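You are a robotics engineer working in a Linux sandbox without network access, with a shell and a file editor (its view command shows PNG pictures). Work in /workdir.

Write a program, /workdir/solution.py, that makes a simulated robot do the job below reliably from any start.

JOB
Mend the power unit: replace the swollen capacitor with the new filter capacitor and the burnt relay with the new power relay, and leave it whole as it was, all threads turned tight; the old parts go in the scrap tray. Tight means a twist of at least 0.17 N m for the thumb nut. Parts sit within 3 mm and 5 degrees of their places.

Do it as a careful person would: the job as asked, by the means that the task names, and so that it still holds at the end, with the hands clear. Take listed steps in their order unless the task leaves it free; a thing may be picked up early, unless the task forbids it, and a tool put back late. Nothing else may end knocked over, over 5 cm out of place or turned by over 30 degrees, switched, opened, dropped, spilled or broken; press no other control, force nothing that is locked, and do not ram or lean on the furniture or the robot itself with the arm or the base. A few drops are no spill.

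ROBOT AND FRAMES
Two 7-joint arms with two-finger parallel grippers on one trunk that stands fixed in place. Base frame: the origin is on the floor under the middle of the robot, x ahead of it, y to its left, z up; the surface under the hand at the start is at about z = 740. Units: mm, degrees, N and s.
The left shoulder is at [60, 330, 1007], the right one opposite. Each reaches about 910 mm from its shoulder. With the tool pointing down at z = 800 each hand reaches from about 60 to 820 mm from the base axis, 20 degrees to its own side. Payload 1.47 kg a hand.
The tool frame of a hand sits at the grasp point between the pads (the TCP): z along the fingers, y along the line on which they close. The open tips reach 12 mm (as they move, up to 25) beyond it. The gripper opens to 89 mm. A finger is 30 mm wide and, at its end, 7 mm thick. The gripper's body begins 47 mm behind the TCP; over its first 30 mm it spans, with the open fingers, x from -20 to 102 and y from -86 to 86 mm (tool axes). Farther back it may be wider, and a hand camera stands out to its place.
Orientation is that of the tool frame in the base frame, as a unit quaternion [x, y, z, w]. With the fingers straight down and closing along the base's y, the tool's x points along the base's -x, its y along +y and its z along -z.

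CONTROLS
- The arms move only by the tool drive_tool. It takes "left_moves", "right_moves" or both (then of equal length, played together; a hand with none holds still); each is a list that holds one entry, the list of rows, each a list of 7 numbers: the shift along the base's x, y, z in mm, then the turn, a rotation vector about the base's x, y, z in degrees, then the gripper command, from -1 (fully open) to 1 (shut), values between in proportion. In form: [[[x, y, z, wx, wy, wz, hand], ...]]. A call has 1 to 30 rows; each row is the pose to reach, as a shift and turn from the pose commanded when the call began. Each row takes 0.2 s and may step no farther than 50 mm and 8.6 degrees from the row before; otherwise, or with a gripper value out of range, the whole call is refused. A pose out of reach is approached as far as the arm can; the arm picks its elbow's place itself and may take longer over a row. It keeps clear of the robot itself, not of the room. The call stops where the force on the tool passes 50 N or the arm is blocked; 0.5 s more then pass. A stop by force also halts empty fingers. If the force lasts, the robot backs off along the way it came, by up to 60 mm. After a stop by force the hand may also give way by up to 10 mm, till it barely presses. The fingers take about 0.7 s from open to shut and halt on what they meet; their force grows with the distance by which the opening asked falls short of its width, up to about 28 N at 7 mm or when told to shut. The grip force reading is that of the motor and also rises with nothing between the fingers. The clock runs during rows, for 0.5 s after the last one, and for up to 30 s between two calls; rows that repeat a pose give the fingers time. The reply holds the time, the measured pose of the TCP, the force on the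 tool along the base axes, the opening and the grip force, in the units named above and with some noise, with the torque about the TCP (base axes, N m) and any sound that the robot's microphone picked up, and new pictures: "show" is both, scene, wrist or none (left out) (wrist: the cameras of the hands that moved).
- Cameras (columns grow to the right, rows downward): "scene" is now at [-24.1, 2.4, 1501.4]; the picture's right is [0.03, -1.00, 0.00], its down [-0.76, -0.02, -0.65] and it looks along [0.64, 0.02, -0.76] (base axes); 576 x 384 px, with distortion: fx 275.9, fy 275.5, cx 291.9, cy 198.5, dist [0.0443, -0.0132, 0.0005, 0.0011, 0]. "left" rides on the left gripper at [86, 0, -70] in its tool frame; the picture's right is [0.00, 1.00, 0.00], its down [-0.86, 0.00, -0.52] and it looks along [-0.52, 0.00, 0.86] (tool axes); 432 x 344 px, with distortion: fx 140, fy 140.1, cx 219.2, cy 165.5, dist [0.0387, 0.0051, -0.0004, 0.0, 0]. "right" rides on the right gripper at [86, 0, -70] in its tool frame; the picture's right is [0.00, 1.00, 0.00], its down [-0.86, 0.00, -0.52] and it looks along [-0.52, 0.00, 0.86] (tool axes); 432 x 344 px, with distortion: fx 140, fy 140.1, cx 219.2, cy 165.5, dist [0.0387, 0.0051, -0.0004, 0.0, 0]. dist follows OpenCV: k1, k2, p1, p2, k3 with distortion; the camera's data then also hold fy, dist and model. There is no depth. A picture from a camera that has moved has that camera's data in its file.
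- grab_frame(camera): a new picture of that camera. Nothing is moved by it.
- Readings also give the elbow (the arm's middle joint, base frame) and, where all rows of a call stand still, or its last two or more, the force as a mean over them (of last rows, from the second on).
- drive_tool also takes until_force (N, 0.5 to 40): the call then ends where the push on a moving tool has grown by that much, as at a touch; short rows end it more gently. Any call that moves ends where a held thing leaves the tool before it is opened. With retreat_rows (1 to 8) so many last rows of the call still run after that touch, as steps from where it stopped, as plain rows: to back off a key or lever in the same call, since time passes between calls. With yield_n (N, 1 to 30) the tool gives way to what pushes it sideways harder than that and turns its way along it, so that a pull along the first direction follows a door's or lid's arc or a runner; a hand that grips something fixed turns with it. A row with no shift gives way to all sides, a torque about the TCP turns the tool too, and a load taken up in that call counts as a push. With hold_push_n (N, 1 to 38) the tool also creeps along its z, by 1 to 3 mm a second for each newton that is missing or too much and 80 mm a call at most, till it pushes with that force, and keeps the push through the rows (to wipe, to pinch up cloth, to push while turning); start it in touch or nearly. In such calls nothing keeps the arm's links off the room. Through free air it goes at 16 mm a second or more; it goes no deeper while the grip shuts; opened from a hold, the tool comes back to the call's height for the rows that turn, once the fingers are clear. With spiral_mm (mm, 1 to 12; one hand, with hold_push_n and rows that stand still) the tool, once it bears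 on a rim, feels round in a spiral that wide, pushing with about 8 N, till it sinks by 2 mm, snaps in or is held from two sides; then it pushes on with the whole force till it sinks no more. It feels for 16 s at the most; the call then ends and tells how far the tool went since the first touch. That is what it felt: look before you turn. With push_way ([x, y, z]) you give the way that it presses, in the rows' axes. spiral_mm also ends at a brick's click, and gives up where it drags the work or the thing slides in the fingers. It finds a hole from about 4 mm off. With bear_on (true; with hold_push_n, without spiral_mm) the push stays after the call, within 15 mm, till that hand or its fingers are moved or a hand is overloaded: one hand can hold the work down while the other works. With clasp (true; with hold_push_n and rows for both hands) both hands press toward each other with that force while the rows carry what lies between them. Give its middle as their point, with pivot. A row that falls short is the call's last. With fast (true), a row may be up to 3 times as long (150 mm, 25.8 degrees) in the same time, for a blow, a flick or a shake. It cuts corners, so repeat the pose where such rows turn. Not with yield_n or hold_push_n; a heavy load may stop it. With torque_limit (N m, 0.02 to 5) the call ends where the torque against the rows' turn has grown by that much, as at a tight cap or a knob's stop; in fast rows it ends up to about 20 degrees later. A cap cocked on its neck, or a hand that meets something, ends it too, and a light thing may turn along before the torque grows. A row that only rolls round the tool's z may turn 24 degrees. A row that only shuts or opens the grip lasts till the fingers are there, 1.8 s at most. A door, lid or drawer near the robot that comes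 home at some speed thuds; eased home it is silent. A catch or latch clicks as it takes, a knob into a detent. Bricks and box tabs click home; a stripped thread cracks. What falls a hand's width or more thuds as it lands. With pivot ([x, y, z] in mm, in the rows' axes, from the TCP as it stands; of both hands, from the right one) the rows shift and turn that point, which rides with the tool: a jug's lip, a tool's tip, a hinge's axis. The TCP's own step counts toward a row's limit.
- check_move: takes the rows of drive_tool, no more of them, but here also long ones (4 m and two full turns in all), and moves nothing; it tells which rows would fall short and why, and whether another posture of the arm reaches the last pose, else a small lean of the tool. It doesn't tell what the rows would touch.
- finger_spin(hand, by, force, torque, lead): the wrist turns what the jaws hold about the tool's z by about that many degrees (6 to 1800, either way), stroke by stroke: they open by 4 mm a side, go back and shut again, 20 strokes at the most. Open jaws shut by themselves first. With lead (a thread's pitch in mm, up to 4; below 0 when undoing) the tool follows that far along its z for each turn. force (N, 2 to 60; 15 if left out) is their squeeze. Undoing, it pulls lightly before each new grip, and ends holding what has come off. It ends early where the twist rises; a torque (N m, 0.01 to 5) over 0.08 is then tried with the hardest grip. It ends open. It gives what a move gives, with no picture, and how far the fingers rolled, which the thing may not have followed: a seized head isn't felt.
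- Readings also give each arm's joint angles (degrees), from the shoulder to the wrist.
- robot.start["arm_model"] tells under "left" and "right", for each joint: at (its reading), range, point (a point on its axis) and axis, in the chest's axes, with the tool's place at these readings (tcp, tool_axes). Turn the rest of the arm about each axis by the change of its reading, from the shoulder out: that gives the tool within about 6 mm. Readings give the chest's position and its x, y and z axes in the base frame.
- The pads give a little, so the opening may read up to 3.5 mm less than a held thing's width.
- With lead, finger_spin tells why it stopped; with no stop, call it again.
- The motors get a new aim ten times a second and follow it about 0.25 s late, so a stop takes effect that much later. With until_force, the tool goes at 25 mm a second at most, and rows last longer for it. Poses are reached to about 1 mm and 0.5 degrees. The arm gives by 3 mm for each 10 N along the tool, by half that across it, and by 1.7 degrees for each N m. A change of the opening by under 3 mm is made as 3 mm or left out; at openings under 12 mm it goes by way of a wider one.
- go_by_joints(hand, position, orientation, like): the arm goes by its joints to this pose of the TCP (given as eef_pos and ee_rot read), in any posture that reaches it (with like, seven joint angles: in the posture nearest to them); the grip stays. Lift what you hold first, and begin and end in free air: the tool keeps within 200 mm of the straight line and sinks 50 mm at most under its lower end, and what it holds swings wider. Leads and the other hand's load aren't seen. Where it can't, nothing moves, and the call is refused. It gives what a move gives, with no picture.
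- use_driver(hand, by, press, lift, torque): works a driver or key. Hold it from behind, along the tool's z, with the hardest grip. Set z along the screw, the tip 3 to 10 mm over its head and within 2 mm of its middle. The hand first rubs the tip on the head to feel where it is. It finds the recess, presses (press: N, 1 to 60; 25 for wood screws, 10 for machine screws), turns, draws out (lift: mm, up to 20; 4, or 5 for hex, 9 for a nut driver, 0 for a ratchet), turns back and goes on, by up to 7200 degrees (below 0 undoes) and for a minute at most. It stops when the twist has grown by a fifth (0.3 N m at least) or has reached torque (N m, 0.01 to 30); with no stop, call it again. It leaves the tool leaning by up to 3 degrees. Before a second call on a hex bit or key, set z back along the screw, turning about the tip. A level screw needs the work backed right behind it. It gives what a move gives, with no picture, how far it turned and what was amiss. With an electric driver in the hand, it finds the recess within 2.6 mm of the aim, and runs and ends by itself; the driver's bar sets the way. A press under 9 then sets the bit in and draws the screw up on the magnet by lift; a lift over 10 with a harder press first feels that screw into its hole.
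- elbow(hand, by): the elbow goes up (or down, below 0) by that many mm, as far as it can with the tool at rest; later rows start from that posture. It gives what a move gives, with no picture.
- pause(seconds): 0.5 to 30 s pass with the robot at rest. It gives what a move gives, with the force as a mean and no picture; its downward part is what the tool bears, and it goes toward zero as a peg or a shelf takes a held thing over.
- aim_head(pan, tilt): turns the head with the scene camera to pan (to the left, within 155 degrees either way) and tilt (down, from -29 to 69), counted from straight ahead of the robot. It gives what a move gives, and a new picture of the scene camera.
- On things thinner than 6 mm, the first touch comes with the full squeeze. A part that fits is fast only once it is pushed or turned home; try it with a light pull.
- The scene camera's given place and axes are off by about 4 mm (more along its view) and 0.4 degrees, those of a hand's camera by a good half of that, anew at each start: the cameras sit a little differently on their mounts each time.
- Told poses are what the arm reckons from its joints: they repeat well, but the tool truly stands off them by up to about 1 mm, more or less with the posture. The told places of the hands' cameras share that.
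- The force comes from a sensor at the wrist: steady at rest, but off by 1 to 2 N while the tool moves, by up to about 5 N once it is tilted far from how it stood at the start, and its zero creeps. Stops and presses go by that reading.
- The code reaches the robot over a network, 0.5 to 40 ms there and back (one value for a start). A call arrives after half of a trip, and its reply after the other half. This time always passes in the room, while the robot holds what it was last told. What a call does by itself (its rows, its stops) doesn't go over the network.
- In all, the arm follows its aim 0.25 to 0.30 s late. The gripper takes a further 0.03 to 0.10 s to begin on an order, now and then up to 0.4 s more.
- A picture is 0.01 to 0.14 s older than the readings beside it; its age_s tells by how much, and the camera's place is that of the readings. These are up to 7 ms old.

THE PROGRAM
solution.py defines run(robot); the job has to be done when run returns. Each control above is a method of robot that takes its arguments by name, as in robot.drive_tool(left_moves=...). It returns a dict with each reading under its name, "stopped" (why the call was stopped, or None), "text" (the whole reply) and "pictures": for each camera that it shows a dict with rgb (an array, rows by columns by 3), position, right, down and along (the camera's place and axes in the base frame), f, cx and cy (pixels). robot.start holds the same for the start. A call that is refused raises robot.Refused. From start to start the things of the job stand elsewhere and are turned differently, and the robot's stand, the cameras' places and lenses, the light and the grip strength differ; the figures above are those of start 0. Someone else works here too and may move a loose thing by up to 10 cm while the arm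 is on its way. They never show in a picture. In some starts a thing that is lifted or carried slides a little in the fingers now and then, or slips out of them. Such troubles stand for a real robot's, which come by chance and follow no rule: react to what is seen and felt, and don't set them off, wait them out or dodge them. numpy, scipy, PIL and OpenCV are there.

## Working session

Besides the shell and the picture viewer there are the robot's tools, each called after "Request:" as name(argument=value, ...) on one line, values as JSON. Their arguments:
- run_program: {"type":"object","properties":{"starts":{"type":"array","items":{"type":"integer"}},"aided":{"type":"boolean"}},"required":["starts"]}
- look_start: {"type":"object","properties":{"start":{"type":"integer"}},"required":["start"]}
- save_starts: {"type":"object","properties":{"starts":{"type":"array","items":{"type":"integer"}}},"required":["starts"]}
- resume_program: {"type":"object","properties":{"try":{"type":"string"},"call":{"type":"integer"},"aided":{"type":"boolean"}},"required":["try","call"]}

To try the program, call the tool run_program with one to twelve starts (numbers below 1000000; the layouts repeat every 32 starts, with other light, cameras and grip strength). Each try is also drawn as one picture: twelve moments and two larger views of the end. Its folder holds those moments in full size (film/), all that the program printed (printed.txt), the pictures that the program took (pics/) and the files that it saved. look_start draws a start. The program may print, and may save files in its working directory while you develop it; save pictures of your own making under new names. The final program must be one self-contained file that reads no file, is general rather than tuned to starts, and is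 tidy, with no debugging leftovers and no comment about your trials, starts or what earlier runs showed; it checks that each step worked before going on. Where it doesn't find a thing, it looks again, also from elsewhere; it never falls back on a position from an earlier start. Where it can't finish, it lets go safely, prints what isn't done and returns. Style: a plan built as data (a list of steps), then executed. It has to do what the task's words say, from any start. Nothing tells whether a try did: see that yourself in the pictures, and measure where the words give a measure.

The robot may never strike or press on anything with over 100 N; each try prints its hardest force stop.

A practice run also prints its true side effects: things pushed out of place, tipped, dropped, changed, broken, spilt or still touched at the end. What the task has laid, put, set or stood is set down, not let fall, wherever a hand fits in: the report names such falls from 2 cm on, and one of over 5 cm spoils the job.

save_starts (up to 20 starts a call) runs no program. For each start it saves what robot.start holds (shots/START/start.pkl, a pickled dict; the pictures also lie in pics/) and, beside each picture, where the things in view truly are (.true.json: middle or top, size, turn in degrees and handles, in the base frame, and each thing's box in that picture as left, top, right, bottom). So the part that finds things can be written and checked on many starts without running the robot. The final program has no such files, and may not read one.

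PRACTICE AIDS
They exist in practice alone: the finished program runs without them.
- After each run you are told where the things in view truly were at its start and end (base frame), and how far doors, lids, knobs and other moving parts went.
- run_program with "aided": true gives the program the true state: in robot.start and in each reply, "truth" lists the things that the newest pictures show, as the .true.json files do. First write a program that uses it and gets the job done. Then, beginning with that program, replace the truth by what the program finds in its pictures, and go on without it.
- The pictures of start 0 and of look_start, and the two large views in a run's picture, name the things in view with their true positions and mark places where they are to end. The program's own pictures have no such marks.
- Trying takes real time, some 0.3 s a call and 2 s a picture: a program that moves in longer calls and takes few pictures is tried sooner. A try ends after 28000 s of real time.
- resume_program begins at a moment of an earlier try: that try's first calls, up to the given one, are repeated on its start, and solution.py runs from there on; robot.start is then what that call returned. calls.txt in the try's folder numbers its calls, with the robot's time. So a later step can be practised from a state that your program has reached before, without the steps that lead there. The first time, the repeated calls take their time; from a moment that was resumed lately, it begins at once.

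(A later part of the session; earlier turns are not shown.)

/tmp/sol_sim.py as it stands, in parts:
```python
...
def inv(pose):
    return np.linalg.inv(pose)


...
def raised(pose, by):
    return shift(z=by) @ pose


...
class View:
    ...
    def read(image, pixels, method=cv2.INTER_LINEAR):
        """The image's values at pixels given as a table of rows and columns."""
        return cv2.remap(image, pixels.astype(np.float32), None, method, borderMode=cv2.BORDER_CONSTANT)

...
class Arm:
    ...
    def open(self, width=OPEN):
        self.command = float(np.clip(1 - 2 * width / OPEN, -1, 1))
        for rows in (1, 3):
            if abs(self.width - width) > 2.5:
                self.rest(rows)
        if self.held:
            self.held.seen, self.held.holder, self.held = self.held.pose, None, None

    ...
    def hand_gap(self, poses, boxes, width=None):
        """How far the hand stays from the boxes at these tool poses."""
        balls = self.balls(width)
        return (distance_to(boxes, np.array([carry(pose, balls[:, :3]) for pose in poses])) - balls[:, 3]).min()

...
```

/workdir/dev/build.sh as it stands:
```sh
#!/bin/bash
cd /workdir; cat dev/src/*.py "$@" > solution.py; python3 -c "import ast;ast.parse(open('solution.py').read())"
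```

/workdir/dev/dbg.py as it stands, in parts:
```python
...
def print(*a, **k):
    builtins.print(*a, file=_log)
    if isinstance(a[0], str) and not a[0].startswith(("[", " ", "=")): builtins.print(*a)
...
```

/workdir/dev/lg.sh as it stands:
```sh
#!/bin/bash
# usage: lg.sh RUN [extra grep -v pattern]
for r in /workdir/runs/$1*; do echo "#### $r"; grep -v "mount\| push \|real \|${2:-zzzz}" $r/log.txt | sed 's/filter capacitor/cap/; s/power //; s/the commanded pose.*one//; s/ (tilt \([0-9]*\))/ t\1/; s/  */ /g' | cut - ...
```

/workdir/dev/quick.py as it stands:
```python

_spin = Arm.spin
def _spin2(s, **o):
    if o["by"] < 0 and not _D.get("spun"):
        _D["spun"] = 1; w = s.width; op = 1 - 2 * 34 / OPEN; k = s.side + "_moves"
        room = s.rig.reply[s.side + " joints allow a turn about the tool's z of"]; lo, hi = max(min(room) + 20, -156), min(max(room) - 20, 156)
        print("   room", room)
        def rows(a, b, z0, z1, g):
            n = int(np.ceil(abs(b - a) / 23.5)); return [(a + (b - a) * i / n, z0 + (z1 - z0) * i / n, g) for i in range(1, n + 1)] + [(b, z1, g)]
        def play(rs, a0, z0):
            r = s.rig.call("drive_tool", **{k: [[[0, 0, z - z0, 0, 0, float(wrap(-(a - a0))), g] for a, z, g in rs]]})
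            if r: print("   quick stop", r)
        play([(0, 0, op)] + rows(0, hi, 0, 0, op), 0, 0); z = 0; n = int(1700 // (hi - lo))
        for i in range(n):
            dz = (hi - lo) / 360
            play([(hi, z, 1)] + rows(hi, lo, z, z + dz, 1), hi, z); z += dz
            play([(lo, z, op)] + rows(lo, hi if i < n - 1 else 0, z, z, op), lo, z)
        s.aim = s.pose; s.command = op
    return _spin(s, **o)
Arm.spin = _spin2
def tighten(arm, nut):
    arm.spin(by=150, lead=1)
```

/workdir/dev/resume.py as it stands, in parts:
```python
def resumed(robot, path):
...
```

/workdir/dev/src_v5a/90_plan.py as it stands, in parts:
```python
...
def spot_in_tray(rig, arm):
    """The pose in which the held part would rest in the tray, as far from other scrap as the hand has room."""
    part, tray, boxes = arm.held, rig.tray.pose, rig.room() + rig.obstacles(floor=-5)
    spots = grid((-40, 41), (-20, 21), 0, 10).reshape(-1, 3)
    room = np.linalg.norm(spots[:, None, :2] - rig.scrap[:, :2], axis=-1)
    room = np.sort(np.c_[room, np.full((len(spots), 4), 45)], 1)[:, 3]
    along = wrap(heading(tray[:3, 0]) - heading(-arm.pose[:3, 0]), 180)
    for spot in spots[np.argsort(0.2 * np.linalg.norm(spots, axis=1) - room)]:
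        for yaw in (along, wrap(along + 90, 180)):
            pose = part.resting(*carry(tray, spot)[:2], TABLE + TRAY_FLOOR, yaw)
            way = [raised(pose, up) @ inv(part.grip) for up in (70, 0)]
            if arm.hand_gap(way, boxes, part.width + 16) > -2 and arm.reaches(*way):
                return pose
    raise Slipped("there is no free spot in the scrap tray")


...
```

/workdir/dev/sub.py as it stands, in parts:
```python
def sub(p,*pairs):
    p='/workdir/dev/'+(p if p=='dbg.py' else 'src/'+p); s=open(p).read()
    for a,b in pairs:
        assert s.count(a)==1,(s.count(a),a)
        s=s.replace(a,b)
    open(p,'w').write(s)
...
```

```bash
cd /workdir; cat dev/fake.py dev/sub.py; cat dev/simall.sh; ls runs/030_start4 | head -80; dev/lg.sh 030 | head -120
```

```text
from show import *
class FR:
    class Refused(Exception): pass
def rig_at(r,n,s):
    v,d=load(r,n); R=FR(); R.start=dict(start(s%32)); g=Rig(R); g.table=d['table']
    for t in g.things:
        pose,fitted,holder=d['state'][t.name]; t.seen=pose; t.fitted=fitted
        if holder: a=getattr(g,holder); t.holder=a; a.held=t; t.grip=inv(d['tool'] if holder==d['side'] else d['other'])@pose
    if 'reply' in d: g.reply=d['reply']; g.left.aim=g.left.pose; g.right.aim=g.right.pose
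    for a in (g.left,g.right): a.mounts=[(d['mount'],1)]*6
    return g,v,d
def why(arm,*poses,width=None):
    f=arm.chain.postures(poses[0],arm.joints); way=[p for a,b in zip(poses,poses[1:]) for p in poses_between(a,b,25,10)]
    P=arm.chain.follow(f,[poses[0]]+way); room=arm.rig.room(); hand=arm.balls(width)
    for q in P[::4]:
        m,r=arm.chain.balls(q,hand); r=r+arm.LINK_MARGIN*(np.arange(len(r))<10); G=np.array([(distance_to([b],m)-r).min(0) for b in room]); k=np.unravel_index(G.argmin(),G.shape)
        print(np.round(q[-1]),'play %.0f gap %.0f box %d ball %d'%(arm.chain.play(q).min(),G.min(),k[0],k[1]))
def restore(g,st):
    g.table=st['table']; g.scrap=st['scrap']; g.taken=[Box(*b) for b in st['taken']]
    for t in g.things:
        t.seen,t.fitted,h,t.grip=st['things'][t.name]
        if h: t.holder=getattr(g,h); t.holder.held=t
    for a in(g.left,g.right): a.aim,a.command,a.mounts=st['arms'][a.side]
def rig_from(r,name):
    st=pickle.load(open(f'{rundir(r)}/{name}.pkl','rb')); s=int(rundir(r).split('start')[-1]); R=FR(); R.start=dict(start(s%32)); g=Rig(R); g.reply=st['reply']; restore(g,st)
    g.overview=[load(r,n)[0] for n in st['overview']]; return g
def sub(p,*pairs):
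    p='/workdir/dev/'+(p if p=='dbg.py' else 'src/'+p); s=open(p).read()
    for a,b in pairs:
        assert s.count(a)==1,(s.count(a),a)
        s=s.replace(a,b)
    open(p,'w').write(s)
def between(p,a,b,new):
    p='/workdir/dev/'+(p if p=='dbg.py' else 'src/'+p); s=open(p).read(); i=s.index(a); j=s.index(b,i) if b else len(s)
    open(p,'w').write(s[:i]+new+s[j:])
#!/bin/bash
# usage: simall.sh "listA" "listB" [chance seed]
cd /workdir; timeout 570 python3 dev/sim.py "$1" $3 $4 > /tmp/s1.txt 2>&1 & timeout 570 python3 dev/sim.py "$2" $3 $4 > /tmp/s2.txt 2>&1; wait
cat /tmp/s1.txt /tmp/s2.txt | grep -v "is mended" | uniq | sed "s/('find the unit, the tra', 'left', 'room', 'travel'): -\?[0-9]//; s/  */ /g" | grep -v "HITS {}" | tr '\n' ' ' | sed 's/--- /\n/g' | cut -c1-${W:-420}
calls.txt
f002_filter_.pkl
f002_poster.pkl
f002_power_r.pkl
f002_power_u.pkl
f002_scrap_t.pkl
f003_power_u.pkl
f004_power_u.pkl
f005_power_u.pkl
f006_scrap_t.pkl
f006_swollen.pkl
f007_filter_.pkl
f008_filter_.pkl
f009_filter_.pkl
f010_filter_.pkl
f011_filter_.pkl
f012_filter_.pkl
f013_filter_.pkl
f014_filter_.pkl
f015_filter_.pkl
f016_filter_.pkl
f017_filter_.pkl
f017_power_u.pkl
f018_power_u.pkl
f019_power_r.pkl
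f020_power_r.pkl
f021_power_r.pkl
f022_power_r.pkl
f023_power_r.pkl
f024_power_r.pkl
f024_power_u.pkl
f025_guard.pkl
f026_guard.pkl
f027_guard.pkl
f027_power_u.pkl
f028_guard.pkl
f029_thumb_n.pkl
f030_thumb_n.pkl
f031_power_u.pkl
f031_thumb_n.pkl
film
film.png
log.txt
pics
printed.txt
solution.py
step00.pkl
step01.pkl
step02.pkl
step03.pkl
step04.pkl
step05.pkl
step06.pkl
step07.pkl
step08.pkl
step09.pkl
step10.pkl
step11.pkl
trouble070.pkl
trouble072.pkl
trouble074.pkl
trouble076.pkl
trouble078.pkl
trouble080.pkl
trouble082.pkl
trouble091.pkl
trouble092.pkl
trouble198.pkl
trouble200.pkl
trouble202.pkl
trouble204.pkl
trouble206.pkl
trouble208.pkl
trouble210.pkl
trouble222.pkl
trouble223.pkl
v001.pkl
v002.pkl
v003.pkl
v004.pkl
#### /workdir/runs/030_start4
== find the unit, the tray and the new parts [0 0s]
[9 13s] v2 spot unit at [663.8 81.2 784.8] yaw -90.3 tilt 0 ERR [-1.2 1.2 -0.2] yaw -0.3 t0 [0.98, 0.44] 0.4s
[9 13s] v2 spot scrap tray at [ 700. -181.8 751.5] yaw 151.3 tilt 0 ERR [-0. 2.2 0.5] yaw -179.7 t0 [1.44, 1.44, 0.89] 0.3s
[9 13s] v2 spot poster at [844.2 39.7 751.4] yaw -78.7 tilt 0 [1.43, 0.94, 0.9] 1.1s
[9 13s] v2 spot cap at [569.9 207.9 754.8] yaw 178.1 tilt 90 ERR [-1.1 0.9 -0.2] yaw 0.1 t90 [1.35, 1.01, 0.79] 1.7s
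[9 13s] v2 spot relay at [513.2 310. 759. ] yaw -228.5 tilt 0 ERR [-9.8 4. 6. ] yaw -173.5 t90 [1.37, 1.37, 1.37] 1.0s
== take the thumb nut off [9 13s]
[16 28s] v3 spot unit at [664.2 79.3 785.2] yaw -90.0 tilt 0 ERR [-0.8 -0.7 0.2] yaw 0.0 t0 [1.31, 1.31, 1.3] 0.4s
[21 34s] shut left 22.3 grip 27.8 [-0. 0.1 -0.2]
[22 100s] finger_spin {'fingers rolled': -1030.0, 'strokes': 6} None z 852.5 w 34.6
[23 172s] finger_spin {'fingers rolled': -910.0, 'strokes': 6} None z 853.8 w 33.8
[24 202s] finger_spin {'fingers rolled': -360.0, 'strokes': 3} it has come off its thread and is still held z 858.6 w 22.3
 carried in 2 calls: least x over edge 85, top 34
 feel set_down short 13.9
== take the guard off [32 219s]
[37 226s] v4 spot unit at [664.3 79.6 785.2] yaw -89.9 tilt 0 ERR [-0.7 -0.4 0.2] yaw 0.1 t0 [1.09, 1.09, 1.09] 0.3s
[42 233s] shut left 56.2 grip 27.9 [-0.2 0.1 0.5]
 feel set_down short 16.5
== pull the swollen capacitor [49 250s]
[60 268s] v5 spot unit at [663.8 79.2 785.1] yaw -89.8 tilt 0 ERR [-1.2 -0.8 0.1] yaw 0.2 t0 [1.61, 1.6, 1.6] 0.4s
[65 274s] shut right 29.9 grip 28.5 [1.4 0.9 1.6]
[67 277s] drive_tool {'heard': 'pop'} None z 838.2 w 29.9
== put the swollen capacitor in the scrap tray [67 277s]
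[70 283s] v6 held swollen capacitor moved [-1. -0. 2.1] [ 0. 1.3 -0. ] ERR [-1.9 0.4 1.5] yaw 0.5 t0
[70 283s] v6 spot scrap tray at [ 698.8 -183.6 752.2] yaw 151.5 tilt 0 ERR [-1.2 0.4 1.2] yaw -179.5 t0 [1.52, 1.39, 1.39] 0.3s
put the swollen capacitor in the scrap tray: there is no free spot in the scrap tray
put the swollen capacitor in the scrap tray: there is no free spot in the scrap tray
put the swollen capacitor in the scrap tray: there is no free spot in the scrap tray
put the swollen capacitor in the scrap tray: there is no free spot in the scrap tray
put the swollen capacitor in the scrap tray: there is no free spot in the scrap tray
put the swollen capacitor in the scrap tray: there is no free spot in the scrap tray
Can't put the swollen capacitor in the scrap tray: 6 attempts went wrong.
 carried in 2 calls: least x over edge 69, top 57
 feel set_down short 14.0
== plug in the cap [96 321s]
[101 331s] v7 spot cap at [570. 206.5 754.6] yaw 177.8 tilt 90 ERR [-1. -0.5 -0.4] yaw -0.2 t90 [1.38, 1.38, 1.38] 1.2s
 traced at [570.1 206.4 754.8] yaw 177.9 tilt 91 ERR [-0.9 -0.6 -0.2] yaw -0.1 t90
[105 335s] v8 spot cap at [472.9 232.1 755.1] yaw 161.3 tilt 90 ERR [-0.1 -0.9 0.1] yaw -90.7 t90 [1.45, 1.07, 1.01] 1.1s
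 traced at [473.3 232.2 756.2] yaw 161.5 tilt 90 ERR [ 0.3 -0.8 1.2] yaw -90.5 t90
[111 346s] v9 spot cap at [471.8 233.3 756. ] yaw 161.5 tilt 90 ERR [-1.2 0.3 1. ] yaw -90.5 t90 [1.41, 1.4, 1.36] 1.2s
 traced at [472.5 232.9 754.6] yaw 161.5 tilt 89 ERR [-0.5 -0.1 -0.4] yaw -90.5 t90
[115 353s] shut left 29.5 grip 27.9 [-0.1 -0. 0.1]
[118 355s] v10 held cap moved [-0.6 -0. 0.1] [-0. 2.3 -0. ] ERR [-0.2 -0.1 0.7] yaw -89.4 t90
 pick left ('use', array([ -0.2, 1.3, -18.5]))
[122 364s] v11 held cap moved [-0.3 0. 0.2] [ 0. -0.1 0. ] ERR [-0.2 0.5 0.8] yaw -91.8 t54
 key False 0.0
[125 368s] v12 held cap moved [ 0.2 0.3 -0.1] [ 0. -0.1 0. ] ERR [-0.2 0.5 0.8] yaw -91.9 t54
 key False 0.0
[130 373s] v13 held cap moved [ 0.5 0.2 -0.3] [0. 0.1 0. ] ERR [0.2 0.4 0.5] yaw -91.9 t54
 key False 0.0
[135 381s] v14 held cap moved [-0.2 0.3 -0.1] [-0. -0.6 0. ] ERR [-0.5 0.5 0.9] yaw -91.9 t54
 key False 0.0
[138 384s] v15 held cap moved [ 0.3 0.3 -0.5] [ 0. -0.8 0.1] ERR [-0.1 0.5 0.5] yaw -91.9 t54
 key True 166.6
[141 388s] v16 held cap moved [ 0.6 0.1 -0.8] [-0. -0.7 0.1] ERR [0.3 0.3 0.2] yaw -91.9 t54
[145 392s] shut right 29.9 grip 28.0 [ 0.7 0.6 -0. ]
 carried in 8 calls: least x over edge 121, top 106
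[164 413s] v17 held cap moved [ 0.3 -0. 0.1] [0. 0.4 0. ] ERR [-0.3 -0.4 -0.1] yaw -0.8 t0
[164 413s] v17 spot unit at [659.1 78.2 785.2] yaw -91.2 tilt 0 ERR [-3.9 -0.8 0.2] yaw -0.2 t0 [1.29, 1.28, 1.27] 0.2s
 sockets [0. 0. 0.]
 [167 418s] touch [ 0. 0. 10.] xyh [0.5 0.2 8.1] rot [ 0. -0.3 9.9] F [0.1 0.2 0.7] T [-30. 10. -10.] ([690.0, 30.0, 799.0], -81.0, 0)
 [168 422s] sweep -20 -> -7.9 xyh [1.8 0.5 8.1] rot [-0.1 -0.6 -7.9] F [0.9 0.3 0.9] T [-50. 50. -20.] ([692.0, 30.0, 799.0], -98.0, 5)
 [169 424s] sweep 20 -> 1.2 xyh [1.3 1.1 6.8] rot [ 0.1 -0.2 1.2] F [-0.2 0. 1.8] T [ 30. 10. -50.] ([691.0, 31.0, 798.0], -88.0, 4)
[183 440s] drive_tool {'heard': 'snap'} None z 821.7 w 29.9
 [184 442s] let go xyh [1.5 0.5 0.6] rot [ 0.7 -0.8 -1.8] F [ 1.3 1. -2.7] T [10. 0. 10.] ([691.0, 30.0, 792.0], -91.0, 5)
== pull the burnt relay [187 446s]
[191 449s] v18 spot unit at [662.5 78.3 785.3] yaw -91.2 tilt 0 ERR [-0.5 -0.7 0.3] yaw -0.2 t0 [1.71, 1.7, 1.7] 0.4s
[196 456s] shut right 25.9 grip 27.5 [-0. 0.4 -0.3]
[197 458s] drive_tool {'heard': 'pop'} None z 827.1 w 25.9
== put the burnt relay in the scrap tray [198 460s]
put the burnt relay in the scrap tray: there is no free spot in the scrap tray
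put the burnt relay in the scrap tray: there is no free spot in the scrap tray
put the burnt relay in the scrap tray: there is no free spot in the scrap tray
put the burnt relay in the scrap tray: there is no free spot in the scrap tray
put the burnt relay in the scrap tray: there is no free spot in the scrap tray
put the burnt relay in the scrap tray: there is no free spot in the scrap tray
Can't put the burnt relay in the scrap tray: 6 attempts went wrong.
 feel set_down short 16.9
== plug in the relay [227 496s]
[230 498s] v19 spot relay at [522. 305.8 753.7] yaw -54.6 tilt 90 ERR [-1. -0.2 0.7] yaw 0.4 t90 [1.5, 1.45, 1.4] 0.7s
 traced at [521.8 306.1 753.6] yaw -54.6 tilt 90 ERR [-1.2 0.1 0.6] yaw 0.4 t90
[239 510s] v20 spot relay at [523.2 304.9 753.6] yaw -55.3 tilt 90 ERR [ 0.2 -1.1 0.6] yaw -0.3 t90 [1.54, 1.54, 1.54] 0.7s
 traced at [522.8 305.7 752.1] yaw -55.1 tilt 91 ERR [-0.2 -0.3 -0.9] yaw -0.1 t90
[243 516s] shut left 25.9 grip 28.0 [-0.2 0. -0.1]
[246 518s] v21 held relay moved [-0.2 -0. -0.8] [-0. 0.2 0. ] ERR [0.1 0.6 0.4] yaw 104.0 t90
 pick left ('use', array([ -1.8, 1. , 124.9]))
 carried in 2 calls: least x over edge 120, top 75
[251 529s] v22 held relay moved [ 0.6 -0. -0.2] [-0. 1.5 0. ] ERR [ 0.2 -0.3 0.1] yaw -1.7 t54
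 key False 0.0
[257 539s] v23 held relay moved [-0.7 0.2 0.2] [-0.1 -0.9 0. ] ERR [-0.4 -0.2 0.3] yaw -0.7 t54
 key True 0.0
[258 540s] v23 held relay moved [-0.7 0.2 0.2] [-0.1 -0.9 0. ] ERR [-0.4 -0.2 0.3] yaw -0.7 t54
[262 544s] shut right 26.3 grip 27.8 [ 0.4 0.2 -0.6]
 carried in 8 calls: least x over edge 120, top 87
[280 564s] v24 held relay moved [-0.1 0. 0.3] [0. 1.2 0. ] ERR [0.4 0. 0.4] yaw -0.6 t1
[280 564s] v24 spot unit at [662.1 77.9 785.2] yaw -91.5 tilt 0 ERR [ 0.1 -0.1 0.2] yaw 0.5 t0 [1.73, 1.73, 1.7] 0.6s
 sockets [-0.1 0.2 -0. ]
 [283 570s] touch [0. 0. 3.] xyh [0.7 0.2 8.2] rot [-0.2 -0. 3.1] F [-1.6 0.4 2. ] T [-50. 150. -20.] ([630.0, 32.0, 797.0], -88.0, 2)
 [284 571s] sweep -6 -> -1.7 xyh [0.6 0.4 7. ] rot [-0. -0.3 -1.7] F [0.9 0.2 0.9] T [-10. -80. 60.] ([630.0, 32.0, 795.0], -93.0, 1)
 [285 573s] sweep 6 -> 0.3 xyh [0.6 0.4 6.9] rot [-0.2 -0.4 0.3] F [-0. 0.2 2.1] T [-20. -10. -50.] ([630.0, 32.0, 795.0], -91.0, 1)
[298 588s] drive_tool {'heard': 'snap'} None z 815.8 w 25.9
 [299 590s] let go xyh [ 0.5 -0.1 0.1] rot [ 0.5 -1.1 -0.4] F [ 1.1 0.7 -3.1] T [ 50. -20. -10.] ([630.0, 31.0, 788.0], -92.0, 1)
== put the guard back [302 593s]
[314 612s] v25 spot guard at [ 539.7 -110.4 768.6] yaw -89.8 tilt 0 ERR [-1.3 -0.4 0.6] yaw 0.2 t0 [1.78, 1.77, 1.77] 1.5s
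[318 616s] v26 spot guard at [ 540.2 -110.5 768.2] yaw -89.8 tilt 0 ERR [-0.8 -0.5 0.2] yaw 0.2 t0 [1.71, 1.69, 1.66] 1.6s
[322 624s] shut left 56.2 grip 27.8 [-0.7 0.4 0.1]
 pick left ('use', array([ 0. , -0.2, 0.2]))
 carried in 8 calls: least x over edge 120, top 137
[333 640s] v27 held guard moved [-0.2 -0. 0.7] [ 0. 0.2 -0. ] ERR [-0.1 -0.6 0.2] yaw 0.6 t0
[333 640s] v27 spot unit at [661.6 77.3 785.4] yaw -91.7 tilt 0 ERR [-0.4 -0.7 0.4] yaw 0.3 t0 [1.27, 1.27, 1.22] 0.3s
[337 643s] v28 held guard moved [ 0.1 -0. -0.1] [ 0. 0.1 -0. ] ERR [ 0.9 -0.2 0.3] yaw 0.6 t0
 [340 648s] touch [0. 5. 0.] xyh [0.7 4.6 9. ] rot [-0. 0.1 0.2] F [-0.2 0.2 1.6] T [ 0. 20. 0.] ([661.0, 34.0, 805.0], -92.0, 0)
 [342 651s] touch [0. 0. 0.] xyh [ 0.3 0.4 -0.3] rot [-0. 0.1 0.2] F [0.2 0. 1.1] T [-60. 60. 20.] ([661.0, 30.0, 795.0], -92.0, 0)
 [342 651s] let go xyh [ 0.3 0.4 -0.3] rot [-0. 0.1 0.2] F [0.2 0. 1.1] T [-60. 60. 20.] ([661.0, 30.0, 795.0], -92.0, 0)
== screw the thumb nut tight [345 654s]
[349 658s] v29 spot thumb nut at [524.5 -20.6 746.6] yaw -30.3 tilt 0 ERR [-1.5 -0.6 0.6] yaw 61.7 t0 [1.73, 1.73, 1.71] 0.3s
[353 661s] v30 spot thumb nut at [524.5 -20.3 746.8] yaw -27.4 tilt 0 ERR [-1.5 -0.3 0.8] yaw 64.6 t0 [1.74, 1.73, 1.73] 0.3s
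[357 667s] shut left 22.3 grip 27.9 [-0.7 0.2 -0.3]
 pick left ('use', array([-0.1, 0.1, 2.6]))
```

```bash
cd /workdir; cat dev/sim.py
```

```text
"""Offline kinematic sim: vision = truth, contacts stubbed. usage: sim.py starts [drop chance] [seed] [v]"""
import os; os.environ["OMP_NUM_THREADS"]=os.environ["OPENBLAS_NUM_THREADS"]="1"
import sys, glob, pickle, json, time, traceback
exec(compile("".join(open(f).read() for f in sorted(glob.glob('/workdir/dev/src/*.py'))), "sol", "exec"))
open('/tmp/sol_sim.py','w').write("".join(open(f).read() for f in sorted(glob.glob('/workdir/dev/src/*.py'))))
np.set_printoptions(precision=0, suppress=True, linewidth=200)
LAY=pickle.load(open('/workdir/dev/layouts.pkl','rb'))
V=False
class Dummy:
    def __init__(s,sim,tool): s.sim,s.tool=sim,tool
    def shows(s,name,pts):
        pts=np.array(pts,float); pts[...,2]=TABLE+3
        return np.where(distance_to(s.sim.holder,pts)>3,1.0,-1.0)
class Sim:
    class Refused(Exception): pass
    def __init__(s,n,chance,seed):
        s.start=pickle.load(open(f'/workdir/shots/{n}/start.pkl','rb')); s.n=n; s.chance=chance; s.rnd=np.random.default_rng([n,seed])
        s.ch={a:Chain(s.start,a) for a in("left","right")}; s.q={a:np.array(s.start[a+"_joint angles"]) for a in s.ch}; s.w={a:88.7 for a in s.ch}
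        s.t=0; s.calls=0; s.events=[]; s.hits={}; s.carry=[]; s.where=""
        T={t['name']:t for f in glob.glob(f'/workdir/shots/{n}/pics/*.true.json') for t in json.load(open(f))['things']}
        h=T.get('spares holder'); s.holder=[box(flat(*h['centre'][:2],yaw=h['yaw']),(-36,36),(-62,62),(0,5))] if h else []
        if n==25: LAY[n,'poster']=flat(832,-30,yaw=6)
        if n==10: LAY[n,'poster']=flat(850,60)
        for k,nm,z,h in (('cap','filter capacitor',755,14),('relay','power relay',753,11)):
            t=T[nm]; yaw=t['yaw']
            if k=='cap' and abs(wrap(heading(-LAY[n,k][:3,2])-yaw))>40: yaw=heading(-LAY[n,k][:3,2])
            LAY[n,k]=flat(*t['centre'][:2],z,yaw)@turn(y=-90)@shift(z=-h)
        u=T['power unit']['centre'] if 'power unit' in T else LAY[n,'unit'][:3,3]; tr=T.get('scrap tray')
        s.world={"power unit":flat(*u[:2]),"scrap tray":flat(*tr['centre'][:2],yaw=tr['yaw']) if tr else LAY[n,'tray'],"poster":LAY[n,'poster'],"filter capacitor":LAY[n,'cap'],"power relay":LAY[n,'relay']}
        s.intray=set(); s.counted=set(); s.lost=set()
        for a in s.ch:
            p=shift(*s.start[a+"_eef_pos"]); p[:3,:3]=Rot.from_quat(s.start[a+"_ee_rot"]).as_matrix()
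            s.q[a]=s.ch[a].follow(s.q[a],[p]*3)[0,-1]
    def reply(s,stopped=None):
        r=dict(stopped=stopped,time_s=s.t); s.calls+=1
        for a in s.ch:
            p=s.ch[a].forward(s.q[a])[0][0]
            r.update({a+"_eef_pos":p[:3,3],a+"_ee_rot":Rot.from_matrix(p[:3,:3]).as_quat(),a+"_joint angles":s.q[a],a+"_width":s.w[a],a+"_force":np.zeros(3),a+"_ft_torque":np.zeros(3),a+"_gripper_force":0})
        return r
    def true(s,t): return t.pose if t.holder or t.fitted else s.world.get(t.name)
    def passed(s,a,path):
        arm=getattr(s.rig,a); g=s.rig
        if not g.table: return
        hand=arm.balls(); m,r=arm.chain.balls(path,hand)
        B={"table":[box(LEVEL,*g.table,(600,TABLE))],"room":g.room()[1:],"holder":s.holder}
        for t in g.things:
            p=s.true(t)
            if p is not None and not t.holder and t.name not in s.intray|s.lost: B[t.name]=[Box(p@b,h) for b,h in t.bounds]
        fr=sys._getframe(); names=[]
        while fr: names.append(fr.f_code.co_name); fr=fr.f_back
        if "travel" in names or "withdraw" in names:
            for k,b in B.items():
                gap=(distance_to(b,m)-r).min()
                if gap<1: key=(s.where,a,k,"travel" if "travel" in names else "withdraw"); s.hits[key]=min(s.hits.get(key,9),round(gap))
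        if arm.held and len(path)>1:
            tools=arm.chain.forward(path)[0]; mid=(tools@arm.held.grip@arm.held.bounds[0].pose)[:,:3,3]
            d=np.linalg.norm(np.diff(mid,axis=0),axis=1)
            s.carry+=[(arm.held.name,x,p[2]-TABLE,g.inland(p)) for x,p in zip(d,mid[1:])]
            if "travel" in names and s.rnd.random()<s.chance*d.sum()/300 and not s.dropped.get(a):
                s.drop(a,arm.held,mid[s.rnd.choice(len(d),p=d/d.sum())+1])
    dropped={}
    def drop(s,a,piece,mid):
        g=s.rig; high=max(mid[2]-TABLE-piece.width/2,3); s.w[a]=0
        others=[Box(s.true(t)@b,h) for t in g.things if t is not piece and not t.holder and s.true(t) is not None and t.name not in s.intray|s.lost for b,h in t.bounds]
        way=turn(z=s.rnd.uniform(0,360))[:3,0]*high*(0.3 if piece.name=="guard" else 0.9)*s.rnd.exponential()
        rest=piece.rests[s.rnd.choice(len(piece.rests),p=[.15,.2,.65] if piece.pins else [.45,.35,.2] if piece.is_round else [.7,.05,.15,.1])]
        if piece.pins and abs(rest[2,2])<.5: rest=rest@turn(z=s.rnd.uniform(0,360) if piece.is_round else 90*s.rnd.integers(4))
        pose=turn(z=s.rnd.uniform(0,360))@rest; pose=shift(*-carry(pose,piece.bounds[0].pose[:3,3])[:2])@pose
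        pts=np.array(list(itertools.product(*[np.linspace(-h,h,5) for h in piece.bounds[0].half])))
        if piece.is_round: pts[:,:2]*=np.minimum(1,piece.width/2/np.maximum(np.linalg.norm(pts[:,:2],axis=1,keepdims=True),1e-6))
        pts=carry(pose@piece.bounds[0].pose,pts)
        def free(xy): return distance_to(others,pts+(*xy,TABLE)).min()>0
        xy=mid[:2].copy()
        while not free(xy): xy+=unit_vector(xy-g.unit.middle[:2]+s.rnd.normal(size=2))*2
        for _ in range(int(np.linalg.norm(way)/2)):
            if free(xy+2*unit_vector(way[:2])): xy+=2*unit_vector(way[:2])
        s.world[piece.name]=shift(*xy,TABLE)@pose
        if g.inland(xy)<0: s.lost.add(piece.name)
        s.events.append(f"DROP {piece.name} h{high:.0f} -> rel {xy-g.unit.middle[:2]} up {rest[2,:3]}"+" FLOOR"*(piece.name in s.lost))
        if V: print("   ",s.events[-1])
    def drive_tool(s,left_moves=None,right_moves=None,**o):
        a="left" if left_moves else "right"; rows=np.array((left_moves or right_moves)[0]); arm=getattr(s.rig,a); aim=arm.aim; poses=[]
        st=np.diff(np.vstack([np.zeros(7),rows]),axis=0)
        assert len(rows)<=30 and np.linalg.norm(st[:,:3],axis=1).max()<50, "row too long"
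        for r in rows:
            p=turn(*r[3:6])@aim; p[:3,3]=aim[:3,3]+r[:3]; poses.append(p)
        for p,q in zip([aim]+poses,poses): assert np.linalg.norm(rotvec(q@inv(p)))<8.6,"turn too long"
        path=s.ch[a].follow(s.q[a],[x for p,q in zip([aim]+poses,poses) for x in poses_between(p,q,12,4)])[0]; s.t+=0.2*len(rows)+0.5
        if s.ch[a].play(path).min()<=0:
            s.events.append(f"REACH {s.where} {a}"); return s.reply("out of reach")
        s.passed(a,np.vstack([s.q[a],path])); s.q[a]=path[-1]; w=(1-rows[-1,6])*OPEN/2
        if w<1:
            if s.w[a]>1 or not arm.held:
                tip=carry(poses[-1],(0,0,12)); w=0
                for t in s.rig.pieces.values():
                    p=s.true(t)
                    if p is not None and t.name not in s.intray|s.lost and (t is arm.held or (not arm.held and distance_to([Box(p@t.bounds[0].pose,t.bounds[0].half)],tip)<16 and not(t.fitted and t.name=="guard" and s.rig.pieces["thumb nut"].fitted) and not (t.pins and t.fitted and s.rig.pieces["guard"].fitted))): w=t.width
            else: w=0
        s.w[a]=w
        return s.reply()
    def go_by_joints(s,hand,position,orientation,like):
        p=shift(*position); p[:3,:3]=Rot.from_quat(orientation).as_matrix()
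        q=s.ch[hand].follow(np.array(like),[p]*3)[0,-1]
        if s.ch[hand].play(q)<=0: raise s.Refused()
        s.t+=1+np.abs(q-s.q[hand]).max()/40; s.passed(hand,np.linspace(s.q[hand],q,6)); s.q[hand]=q; return s.reply()
    def finger_spin(s,hand,**o): s.t+=60; return s.reply("come off twist")
def _look(a): a.rig.robot.t+=1; a.rig.robot.calls+=2; a.rig.robot.looks+=1; return Dummy(a.rig.robot,a.pose)
Arm.look=_look
def _spot(g,t,views,near=None):
    s=g.robot
    if t.pose is not None: t.recalled=t.pose
    t.seen=None if t.name in s.intray|s.lost else s.world.get(t.name)
    return t.seen is not None
Rig.spot=_spot; trace=lambda shape,pose,*a,**k:pose; Rig.refine_by_sockets=lambda g,v:None
def read_key(g,part,views):
    if len(views)==1 and (not part.is_round or g.robot.rnd.random()<.6): return False
    part.grip=part.grip@turn(z=g.robot.rnd.uniform(0,360) if part.is_round else 90*g.robot.rnd.integers(4)); return True
_open=Arm.open
def _open2(a,*x):
    p=a.held; _open(a,*x); s=a.rig.robot
    if p:
        s.world[p.name]=p.seen
        if p.pins and not p.is_new and distance_to([box(s.world["scrap tray"],(-65,65),(-50,50),(0,60))],p.middle)<0: s.intray.add(p.name)
Arm.open=_open2
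def _feel(a,goal,force=4,step=5):
    n=sys._getframe(1).f_code.co_name; left={"set_down":16,"drag_clear":10}.get(n,0)
    a._check(a.move(raised(goal,left),step=step)); return left
Arm.feel=_feel
_dc=drag_clear
def drag_clear(g,piece):
    s=g.robot; s.events.append("drag "+piece.name); mv=Arm.move
    def mv2(a,*goals,**o):
        if "hold_push_n" in o: s.world[piece.name]=shift(*(goals[-1]-a.aim)[:2,3]*.8)@s.world[piece.name]
        return mv(a,*goals,**o)
    Arm.move=mv2
    try: _dc(g,piece)
    finally: Arm.move=mv
def tray_has_gained(g,arm):
    s=g.robot
    if not g.inspect(arm,g.tray,150): raise Slipped("the scrap tray is out of reach")
    new=s.intray-s.counted; s.counted|=new
    for n in new: g.scrap=np.vstack([g.scrap,carry(inv(g.tray.pose),s.world[n][:3,3])+grid((-14,15),(-14,15),0,3).reshape(-1,3)])
    return bool(new)
def plug(g,part):
    se=Seating(g,part); a=part.holder
    w=20 if part.is_round else 7
    for o in((0,0,-w),(0,0,w),(0,0,0)): a.go(se.tool(8,o))
    a.go(se.tool(0)); se.let_go()
def cover(g,guard):
    se=Seating(g,guard); guard.holder.go(se.tool(0)); se.let_go()
def thread_on_stud(se,step): se.arm.go(se.tool(5))
def tighten(arm,nut): arm.open(nut.width+16)
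_la=lay_aside
def lay_aside(g,arm,*a,**k):
    p=arm.held; _la(g,arm,*a,**k)
    if V or not a: g.robot.events.append(f"laid {p.name[:9]}:{p.purpose} {p.middle[:2]-g.unit.middle[:2]}")
_op=offer
def offer(g,part,*a,**k):
    t=g.left.aim; _op(g,part,*a,**k)
    if t is not g.left.aim: g.robot.events.append(f"offer{'' if not k else '2'} {part.middle-g.on_table(0,0)}")
_co=carry_out
def carry_out(g,step):
    s=g.robot; s.where=step.what[:22]; t=time.process_time()
    try: _co(g,step)
    finally:
        if V: print("==",step.what,s.calls,"%.0fs cpu %.1f"%(s.t,time.process_time()-t))
_init=Rig.__init__
def _init2(g,robot): robot.rig=g; _init(g,robot)
Rig.__init__=_init2
_rt=Arm._route
def _rt2(a,*x):
    r=_rt(a,*x)
    if r and a.held: a.rig.robot.events.append(f"HIGHROUTE {a.rig.robot.where} {a.side}")
    return r
Arm._route=_rt2
def one(n,chance=0,seed=0):
    s=Sim(n,chance,seed); s.looks=0; t=time.process_time()
    print(f"--- start {n} seed {seed}")
    try: run(s)
    except Exception: print(traceback.format_exc()[-900:])
    C=np.array([c[1:] for c in s.carry]+[(.1,50,100)]); risk=C[:,0]@np.exp(-C[:,2]/np.maximum(C[:,1]-12,3)/1.0)/300 if len(C) else 0
    print(f"   calls {s.calls} looks {s.looks} t {s.t:.0f} cpu {time.process_time()-t:.0f} carried {C[:,0].sum():.0f} mean h {C[:,0]@C[:,1]/C[:,0].sum():.0f} max h {C[:,1].max():.0f} least inland {C[:,2].min():.0f} risk {risk:.2f}")
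    print("  ","; ".join(s.events)); 
    if s.hits: print("   HITS",s.hits)
    return s
if __name__=="__main__":
    V="v" in sys.argv; args=[a for a in sys.argv[1:] if a!="v"]
    for n in eval(args[0]): one(n,*(eval(a) for a in args[1:])); sys.stdout.flush()
```

```bash
cd /workdir/dev; python3 - <<'E'
from sub import *
sub('90_plan.py',("""            way = [raised(pose, up) @ inv(part.grip) for up in (70, 0)]
            if arm.hand_gap(way, boxes, part.width + 16) > -2""","""            way = [raised(pose, up) @ inv(part.grip) for up in (70, 5)]
            if arm.hand_gap(way, boxes, part.width + 16) > 0"""))
E
export OMP_NUM_THREADS=1 OPENBLAS_NUM_THREADS=1
cat > /tmp/t.py <<'E'
import os; os.chdir('/tmp')
exec("".join(open(f).read() for f in sorted(__import__('glob').glob('/workdir/dev/src/*.py')))+open('/workdir/dev/dbg.py').read()+open('/workdir/dev/resume.py').read())
import builtins
for f in("030_start4/trouble070.pkl","030_start4/trouble198.pkl"):
    g=resumed(None,f); t=time.time()
    p=spot_in_tray(g,g.right); builtins.print(inv(g.tray.pose)@p, time.time()-t)
E
python3 /tmp/t.py
```

```text
[[-1.  -0.   0.   0. ]
 [ 0.  -1.  -0.  -0. ]
 [ 0.  -0.   1.  10.8]
 [ 0.   0.   0.   1. ]] 0.03316450119018555
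[[-1.  -0.   0.   0. ]
 [ 0.  -1.  -0.  -0. ]
 [ 0.  -0.   1.  10.8]
 [ 0.   0.   0.   1. ]] 0.03429985046386719
```

```bash
cd /workdir; dev/build.sh dev/dbg.py dev/quick.py; (nohup python3 dev/sim.py "range(0,32)" 0.35 1 > /tmp/d1.txt 2>&1 &)
```

```text
(no output)
```

Request:
run_program(starts=[9,15,10], aided=true)

```text
start 9: the program ran to its end; ended at 727 s after 436 calls; force stops 0; side effects: none; picture: runs/031_start9/film.png
truly, at the start (base frame, mm): vented guard middle [665.0, 82.0, 795.0], turned -90.0 degrees; filter capacitor middle [555.0, 461.0, 755.0], turned 102.0 degrees; power relay middle [491.0, 193.0, 753.0], turned 137.0 degrees; thumb nut middle [665.0, 82.0, 829.0], turned -90.0 degrees; burnt relay middle [634.0, 82.0, 788.0], turned -90.0 degrees; psu scrap top [650.0, -89.0, 744.0], turned -32.0 degrees; power unit middle [665.0, 130.0, 785.0], turned -90.0 degrees; spares holder middle [652.0, 317.0, 747.0], turned -100.0 degrees; scrap tray middle [650.0, -89.0, 751.0], turned -32.0 degrees
truly, at the end (base frame, mm): vented guard middle [664.0, 81.0, 795.0], turned -91.0 degrees; power relay middle [633.0, 81.0, 789.0], turned -91.0 degrees; thumb nut middle [663.0, 81.0, 835.0], turned 78.0 degrees; swollen capacitor middle [674.0, -102.0, 759.0], turned -122.0 degrees; burnt relay middle [630.0, -74.0, 757.0], turned -122.0 degrees; psu scrap top [651.0, -89.0, 744.0], turned -32.0 degrees; microfibre cloth middle [623.0, -462.0, 853.0], its own corners [[530.0, -365.0, 853.0], [524.0, -550.0, 853.0], [710.0, -557.0, 853.0], [716.0, -372.0, 853.0]], 100% lying open; spares holder middle [652.0, 317.0, 747.0], turned -100.0 degrees; scrap tray middle [651.0, -89.0, 751.0], turned -32.0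 degrees; power unit middle [664.0, 129.0, 785.0], turned -91.0 degrees
put the guard back: the guard won't go down over its pegs
put the guard back: the guard won't go down over its pegs
put the guard back: the guard won't go down over its pegs
The power unit is mended.

start 15: the program ran to its end; ended at 624 s after 369 calls; force stops 0; side effects: none; picture: runs/031_start15/film.png
truly, at the start (base frame, mm): vented guard middle [665.0, 32.0, 795.0], turned -90.0 degrees; filter capacitor middle [537.0, 242.0, 755.0], turned 115.0 degrees; power relay middle [746.0, 214.0, 755.0], turned -50.0 degrees; thumb nut middle [665.0, 32.0, 829.0], turned -90.0 degrees; psu scrap top [675.0, -131.0, 744.0], turned -32.0 degrees; scrap tray middle [675.0, -131.0, 751.0], turned -32.0 degrees; microfibre cloth middle [623.0, -512.0, 853.0], its own corners [[530.0, -415.0, 853.0], [524.0, -600.0, 853.0], [710.0, -607.0, 853.0], [716.0, -422.0, 853.0]], 100% lying open
truly, at the end (base frame, mm): vented guard middle [662.0, 30.0, 795.0], turned -91.0 degrees; power relay middle [631.0, 31.0, 788.0], turned -91.0 degrees; thumb nut middle [662.0, 30.0, 835.0], turned 75.0 degrees; swollen capacitor middle [698.0, -145.0, 759.0], turned -122.0 degrees; burnt relay middle [637.0, -136.0, 761.0], turned -124.0 degrees; psu scrap top [676.0, -132.0, 744.0], turned -32.0 degrees; microfibre cloth middle [623.0, -512.0, 853.0], its own corners [[530.0, -415.0, 853.0], [524.0, -600.0, 853.0], [710.0, -607.0, 853.0], [716.0, -422.0, 853.0]], 100% lying open; power unit middle [663.0, 78.0, 785.0], turned -91.0 degrees; scrap tray middle [676.0, -132.0, 751.0], turned -32.0 degrees; spares holder middle [752.0, 269.0, 747.0], turned -84.0 degrees
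The power unit is mended.

start 10: the program ran to its end; ended at 691 s after 428 calls; force stops 0; side effects: none; picture: runs/031_start10/film.png
truly, at the start (base frame, mm): vented guard middle [665.0, 32.0, 795.0], turned -90.0 degrees; filter capacitor middle [655.0, 205.0, 755.0], turned -13.0 degrees; power relay middle [535.0, 147.0, 753.0], turned 126.0 degrees; thumb nut middle [665.0, 32.0, 829.0], turned -90.0 degrees; burnt relay middle [634.0, 32.0, 788.0], turned -90.0 degrees; psu scrap top [743.0, -148.0, 744.0], turned -13.0 degrees; power unit middle [665.0, 80.0, 785.0], turned -90.0 degrees; scrap tray middle [743.0, -148.0, 751.0], turned -13.0 degrees; spares holder middle [671.0, 315.0, 747.0], turned -107.0 degrees; microfibre cloth middle [623.0, -512.0, 853.0], its own corners [[530.0, -415.0, 853.0], [524.0, -600.0, 853.0], [710.0, -607.0, 853.0], [716.0, -422.0, 853.0]], 100% lying open
truly, at the end (base frame, mm): vented guard middle [662.0, 30.0, 795.0], turned -91.0 degrees; power relay middle [630.0, 32.0, 788.0], turned -92.0 degrees; thumb nut middle [662.0, 31.0, 835.0], turned -18.0 degrees; swollen capacitor middle [771.0, -155.0, 759.0], turned -104.0 degrees; burnt relay middle [711.0, -149.0, 763.0], turned -103.0 degrees; psu scrap top [744.0, -148.0, 744.0], turned -13.0 degrees; microfibre cloth middle [623.0, -512.0, 853.0], its own corners [[530.0, -415.0, 853.0], [524.0, -600.0, 853.0], [710.0, -607.0, 853.0], [716.0, -422.0, 853.0]], 100% lying open; spares holder middle [671.0, 315.0, 747.0], turned -107.0 degrees; power unit middle [663.0, 79.0, 785.0], turned -91.0 degrees
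truly, parts that move: socket clamp turns from 0 (shut) to 105 (open) degrees: -0 at the start, -0 to -0 on the way, -0 at the end
screw the thumb nut tight: the thumb nut slipped out of the left hand
The power unit is mended.
```

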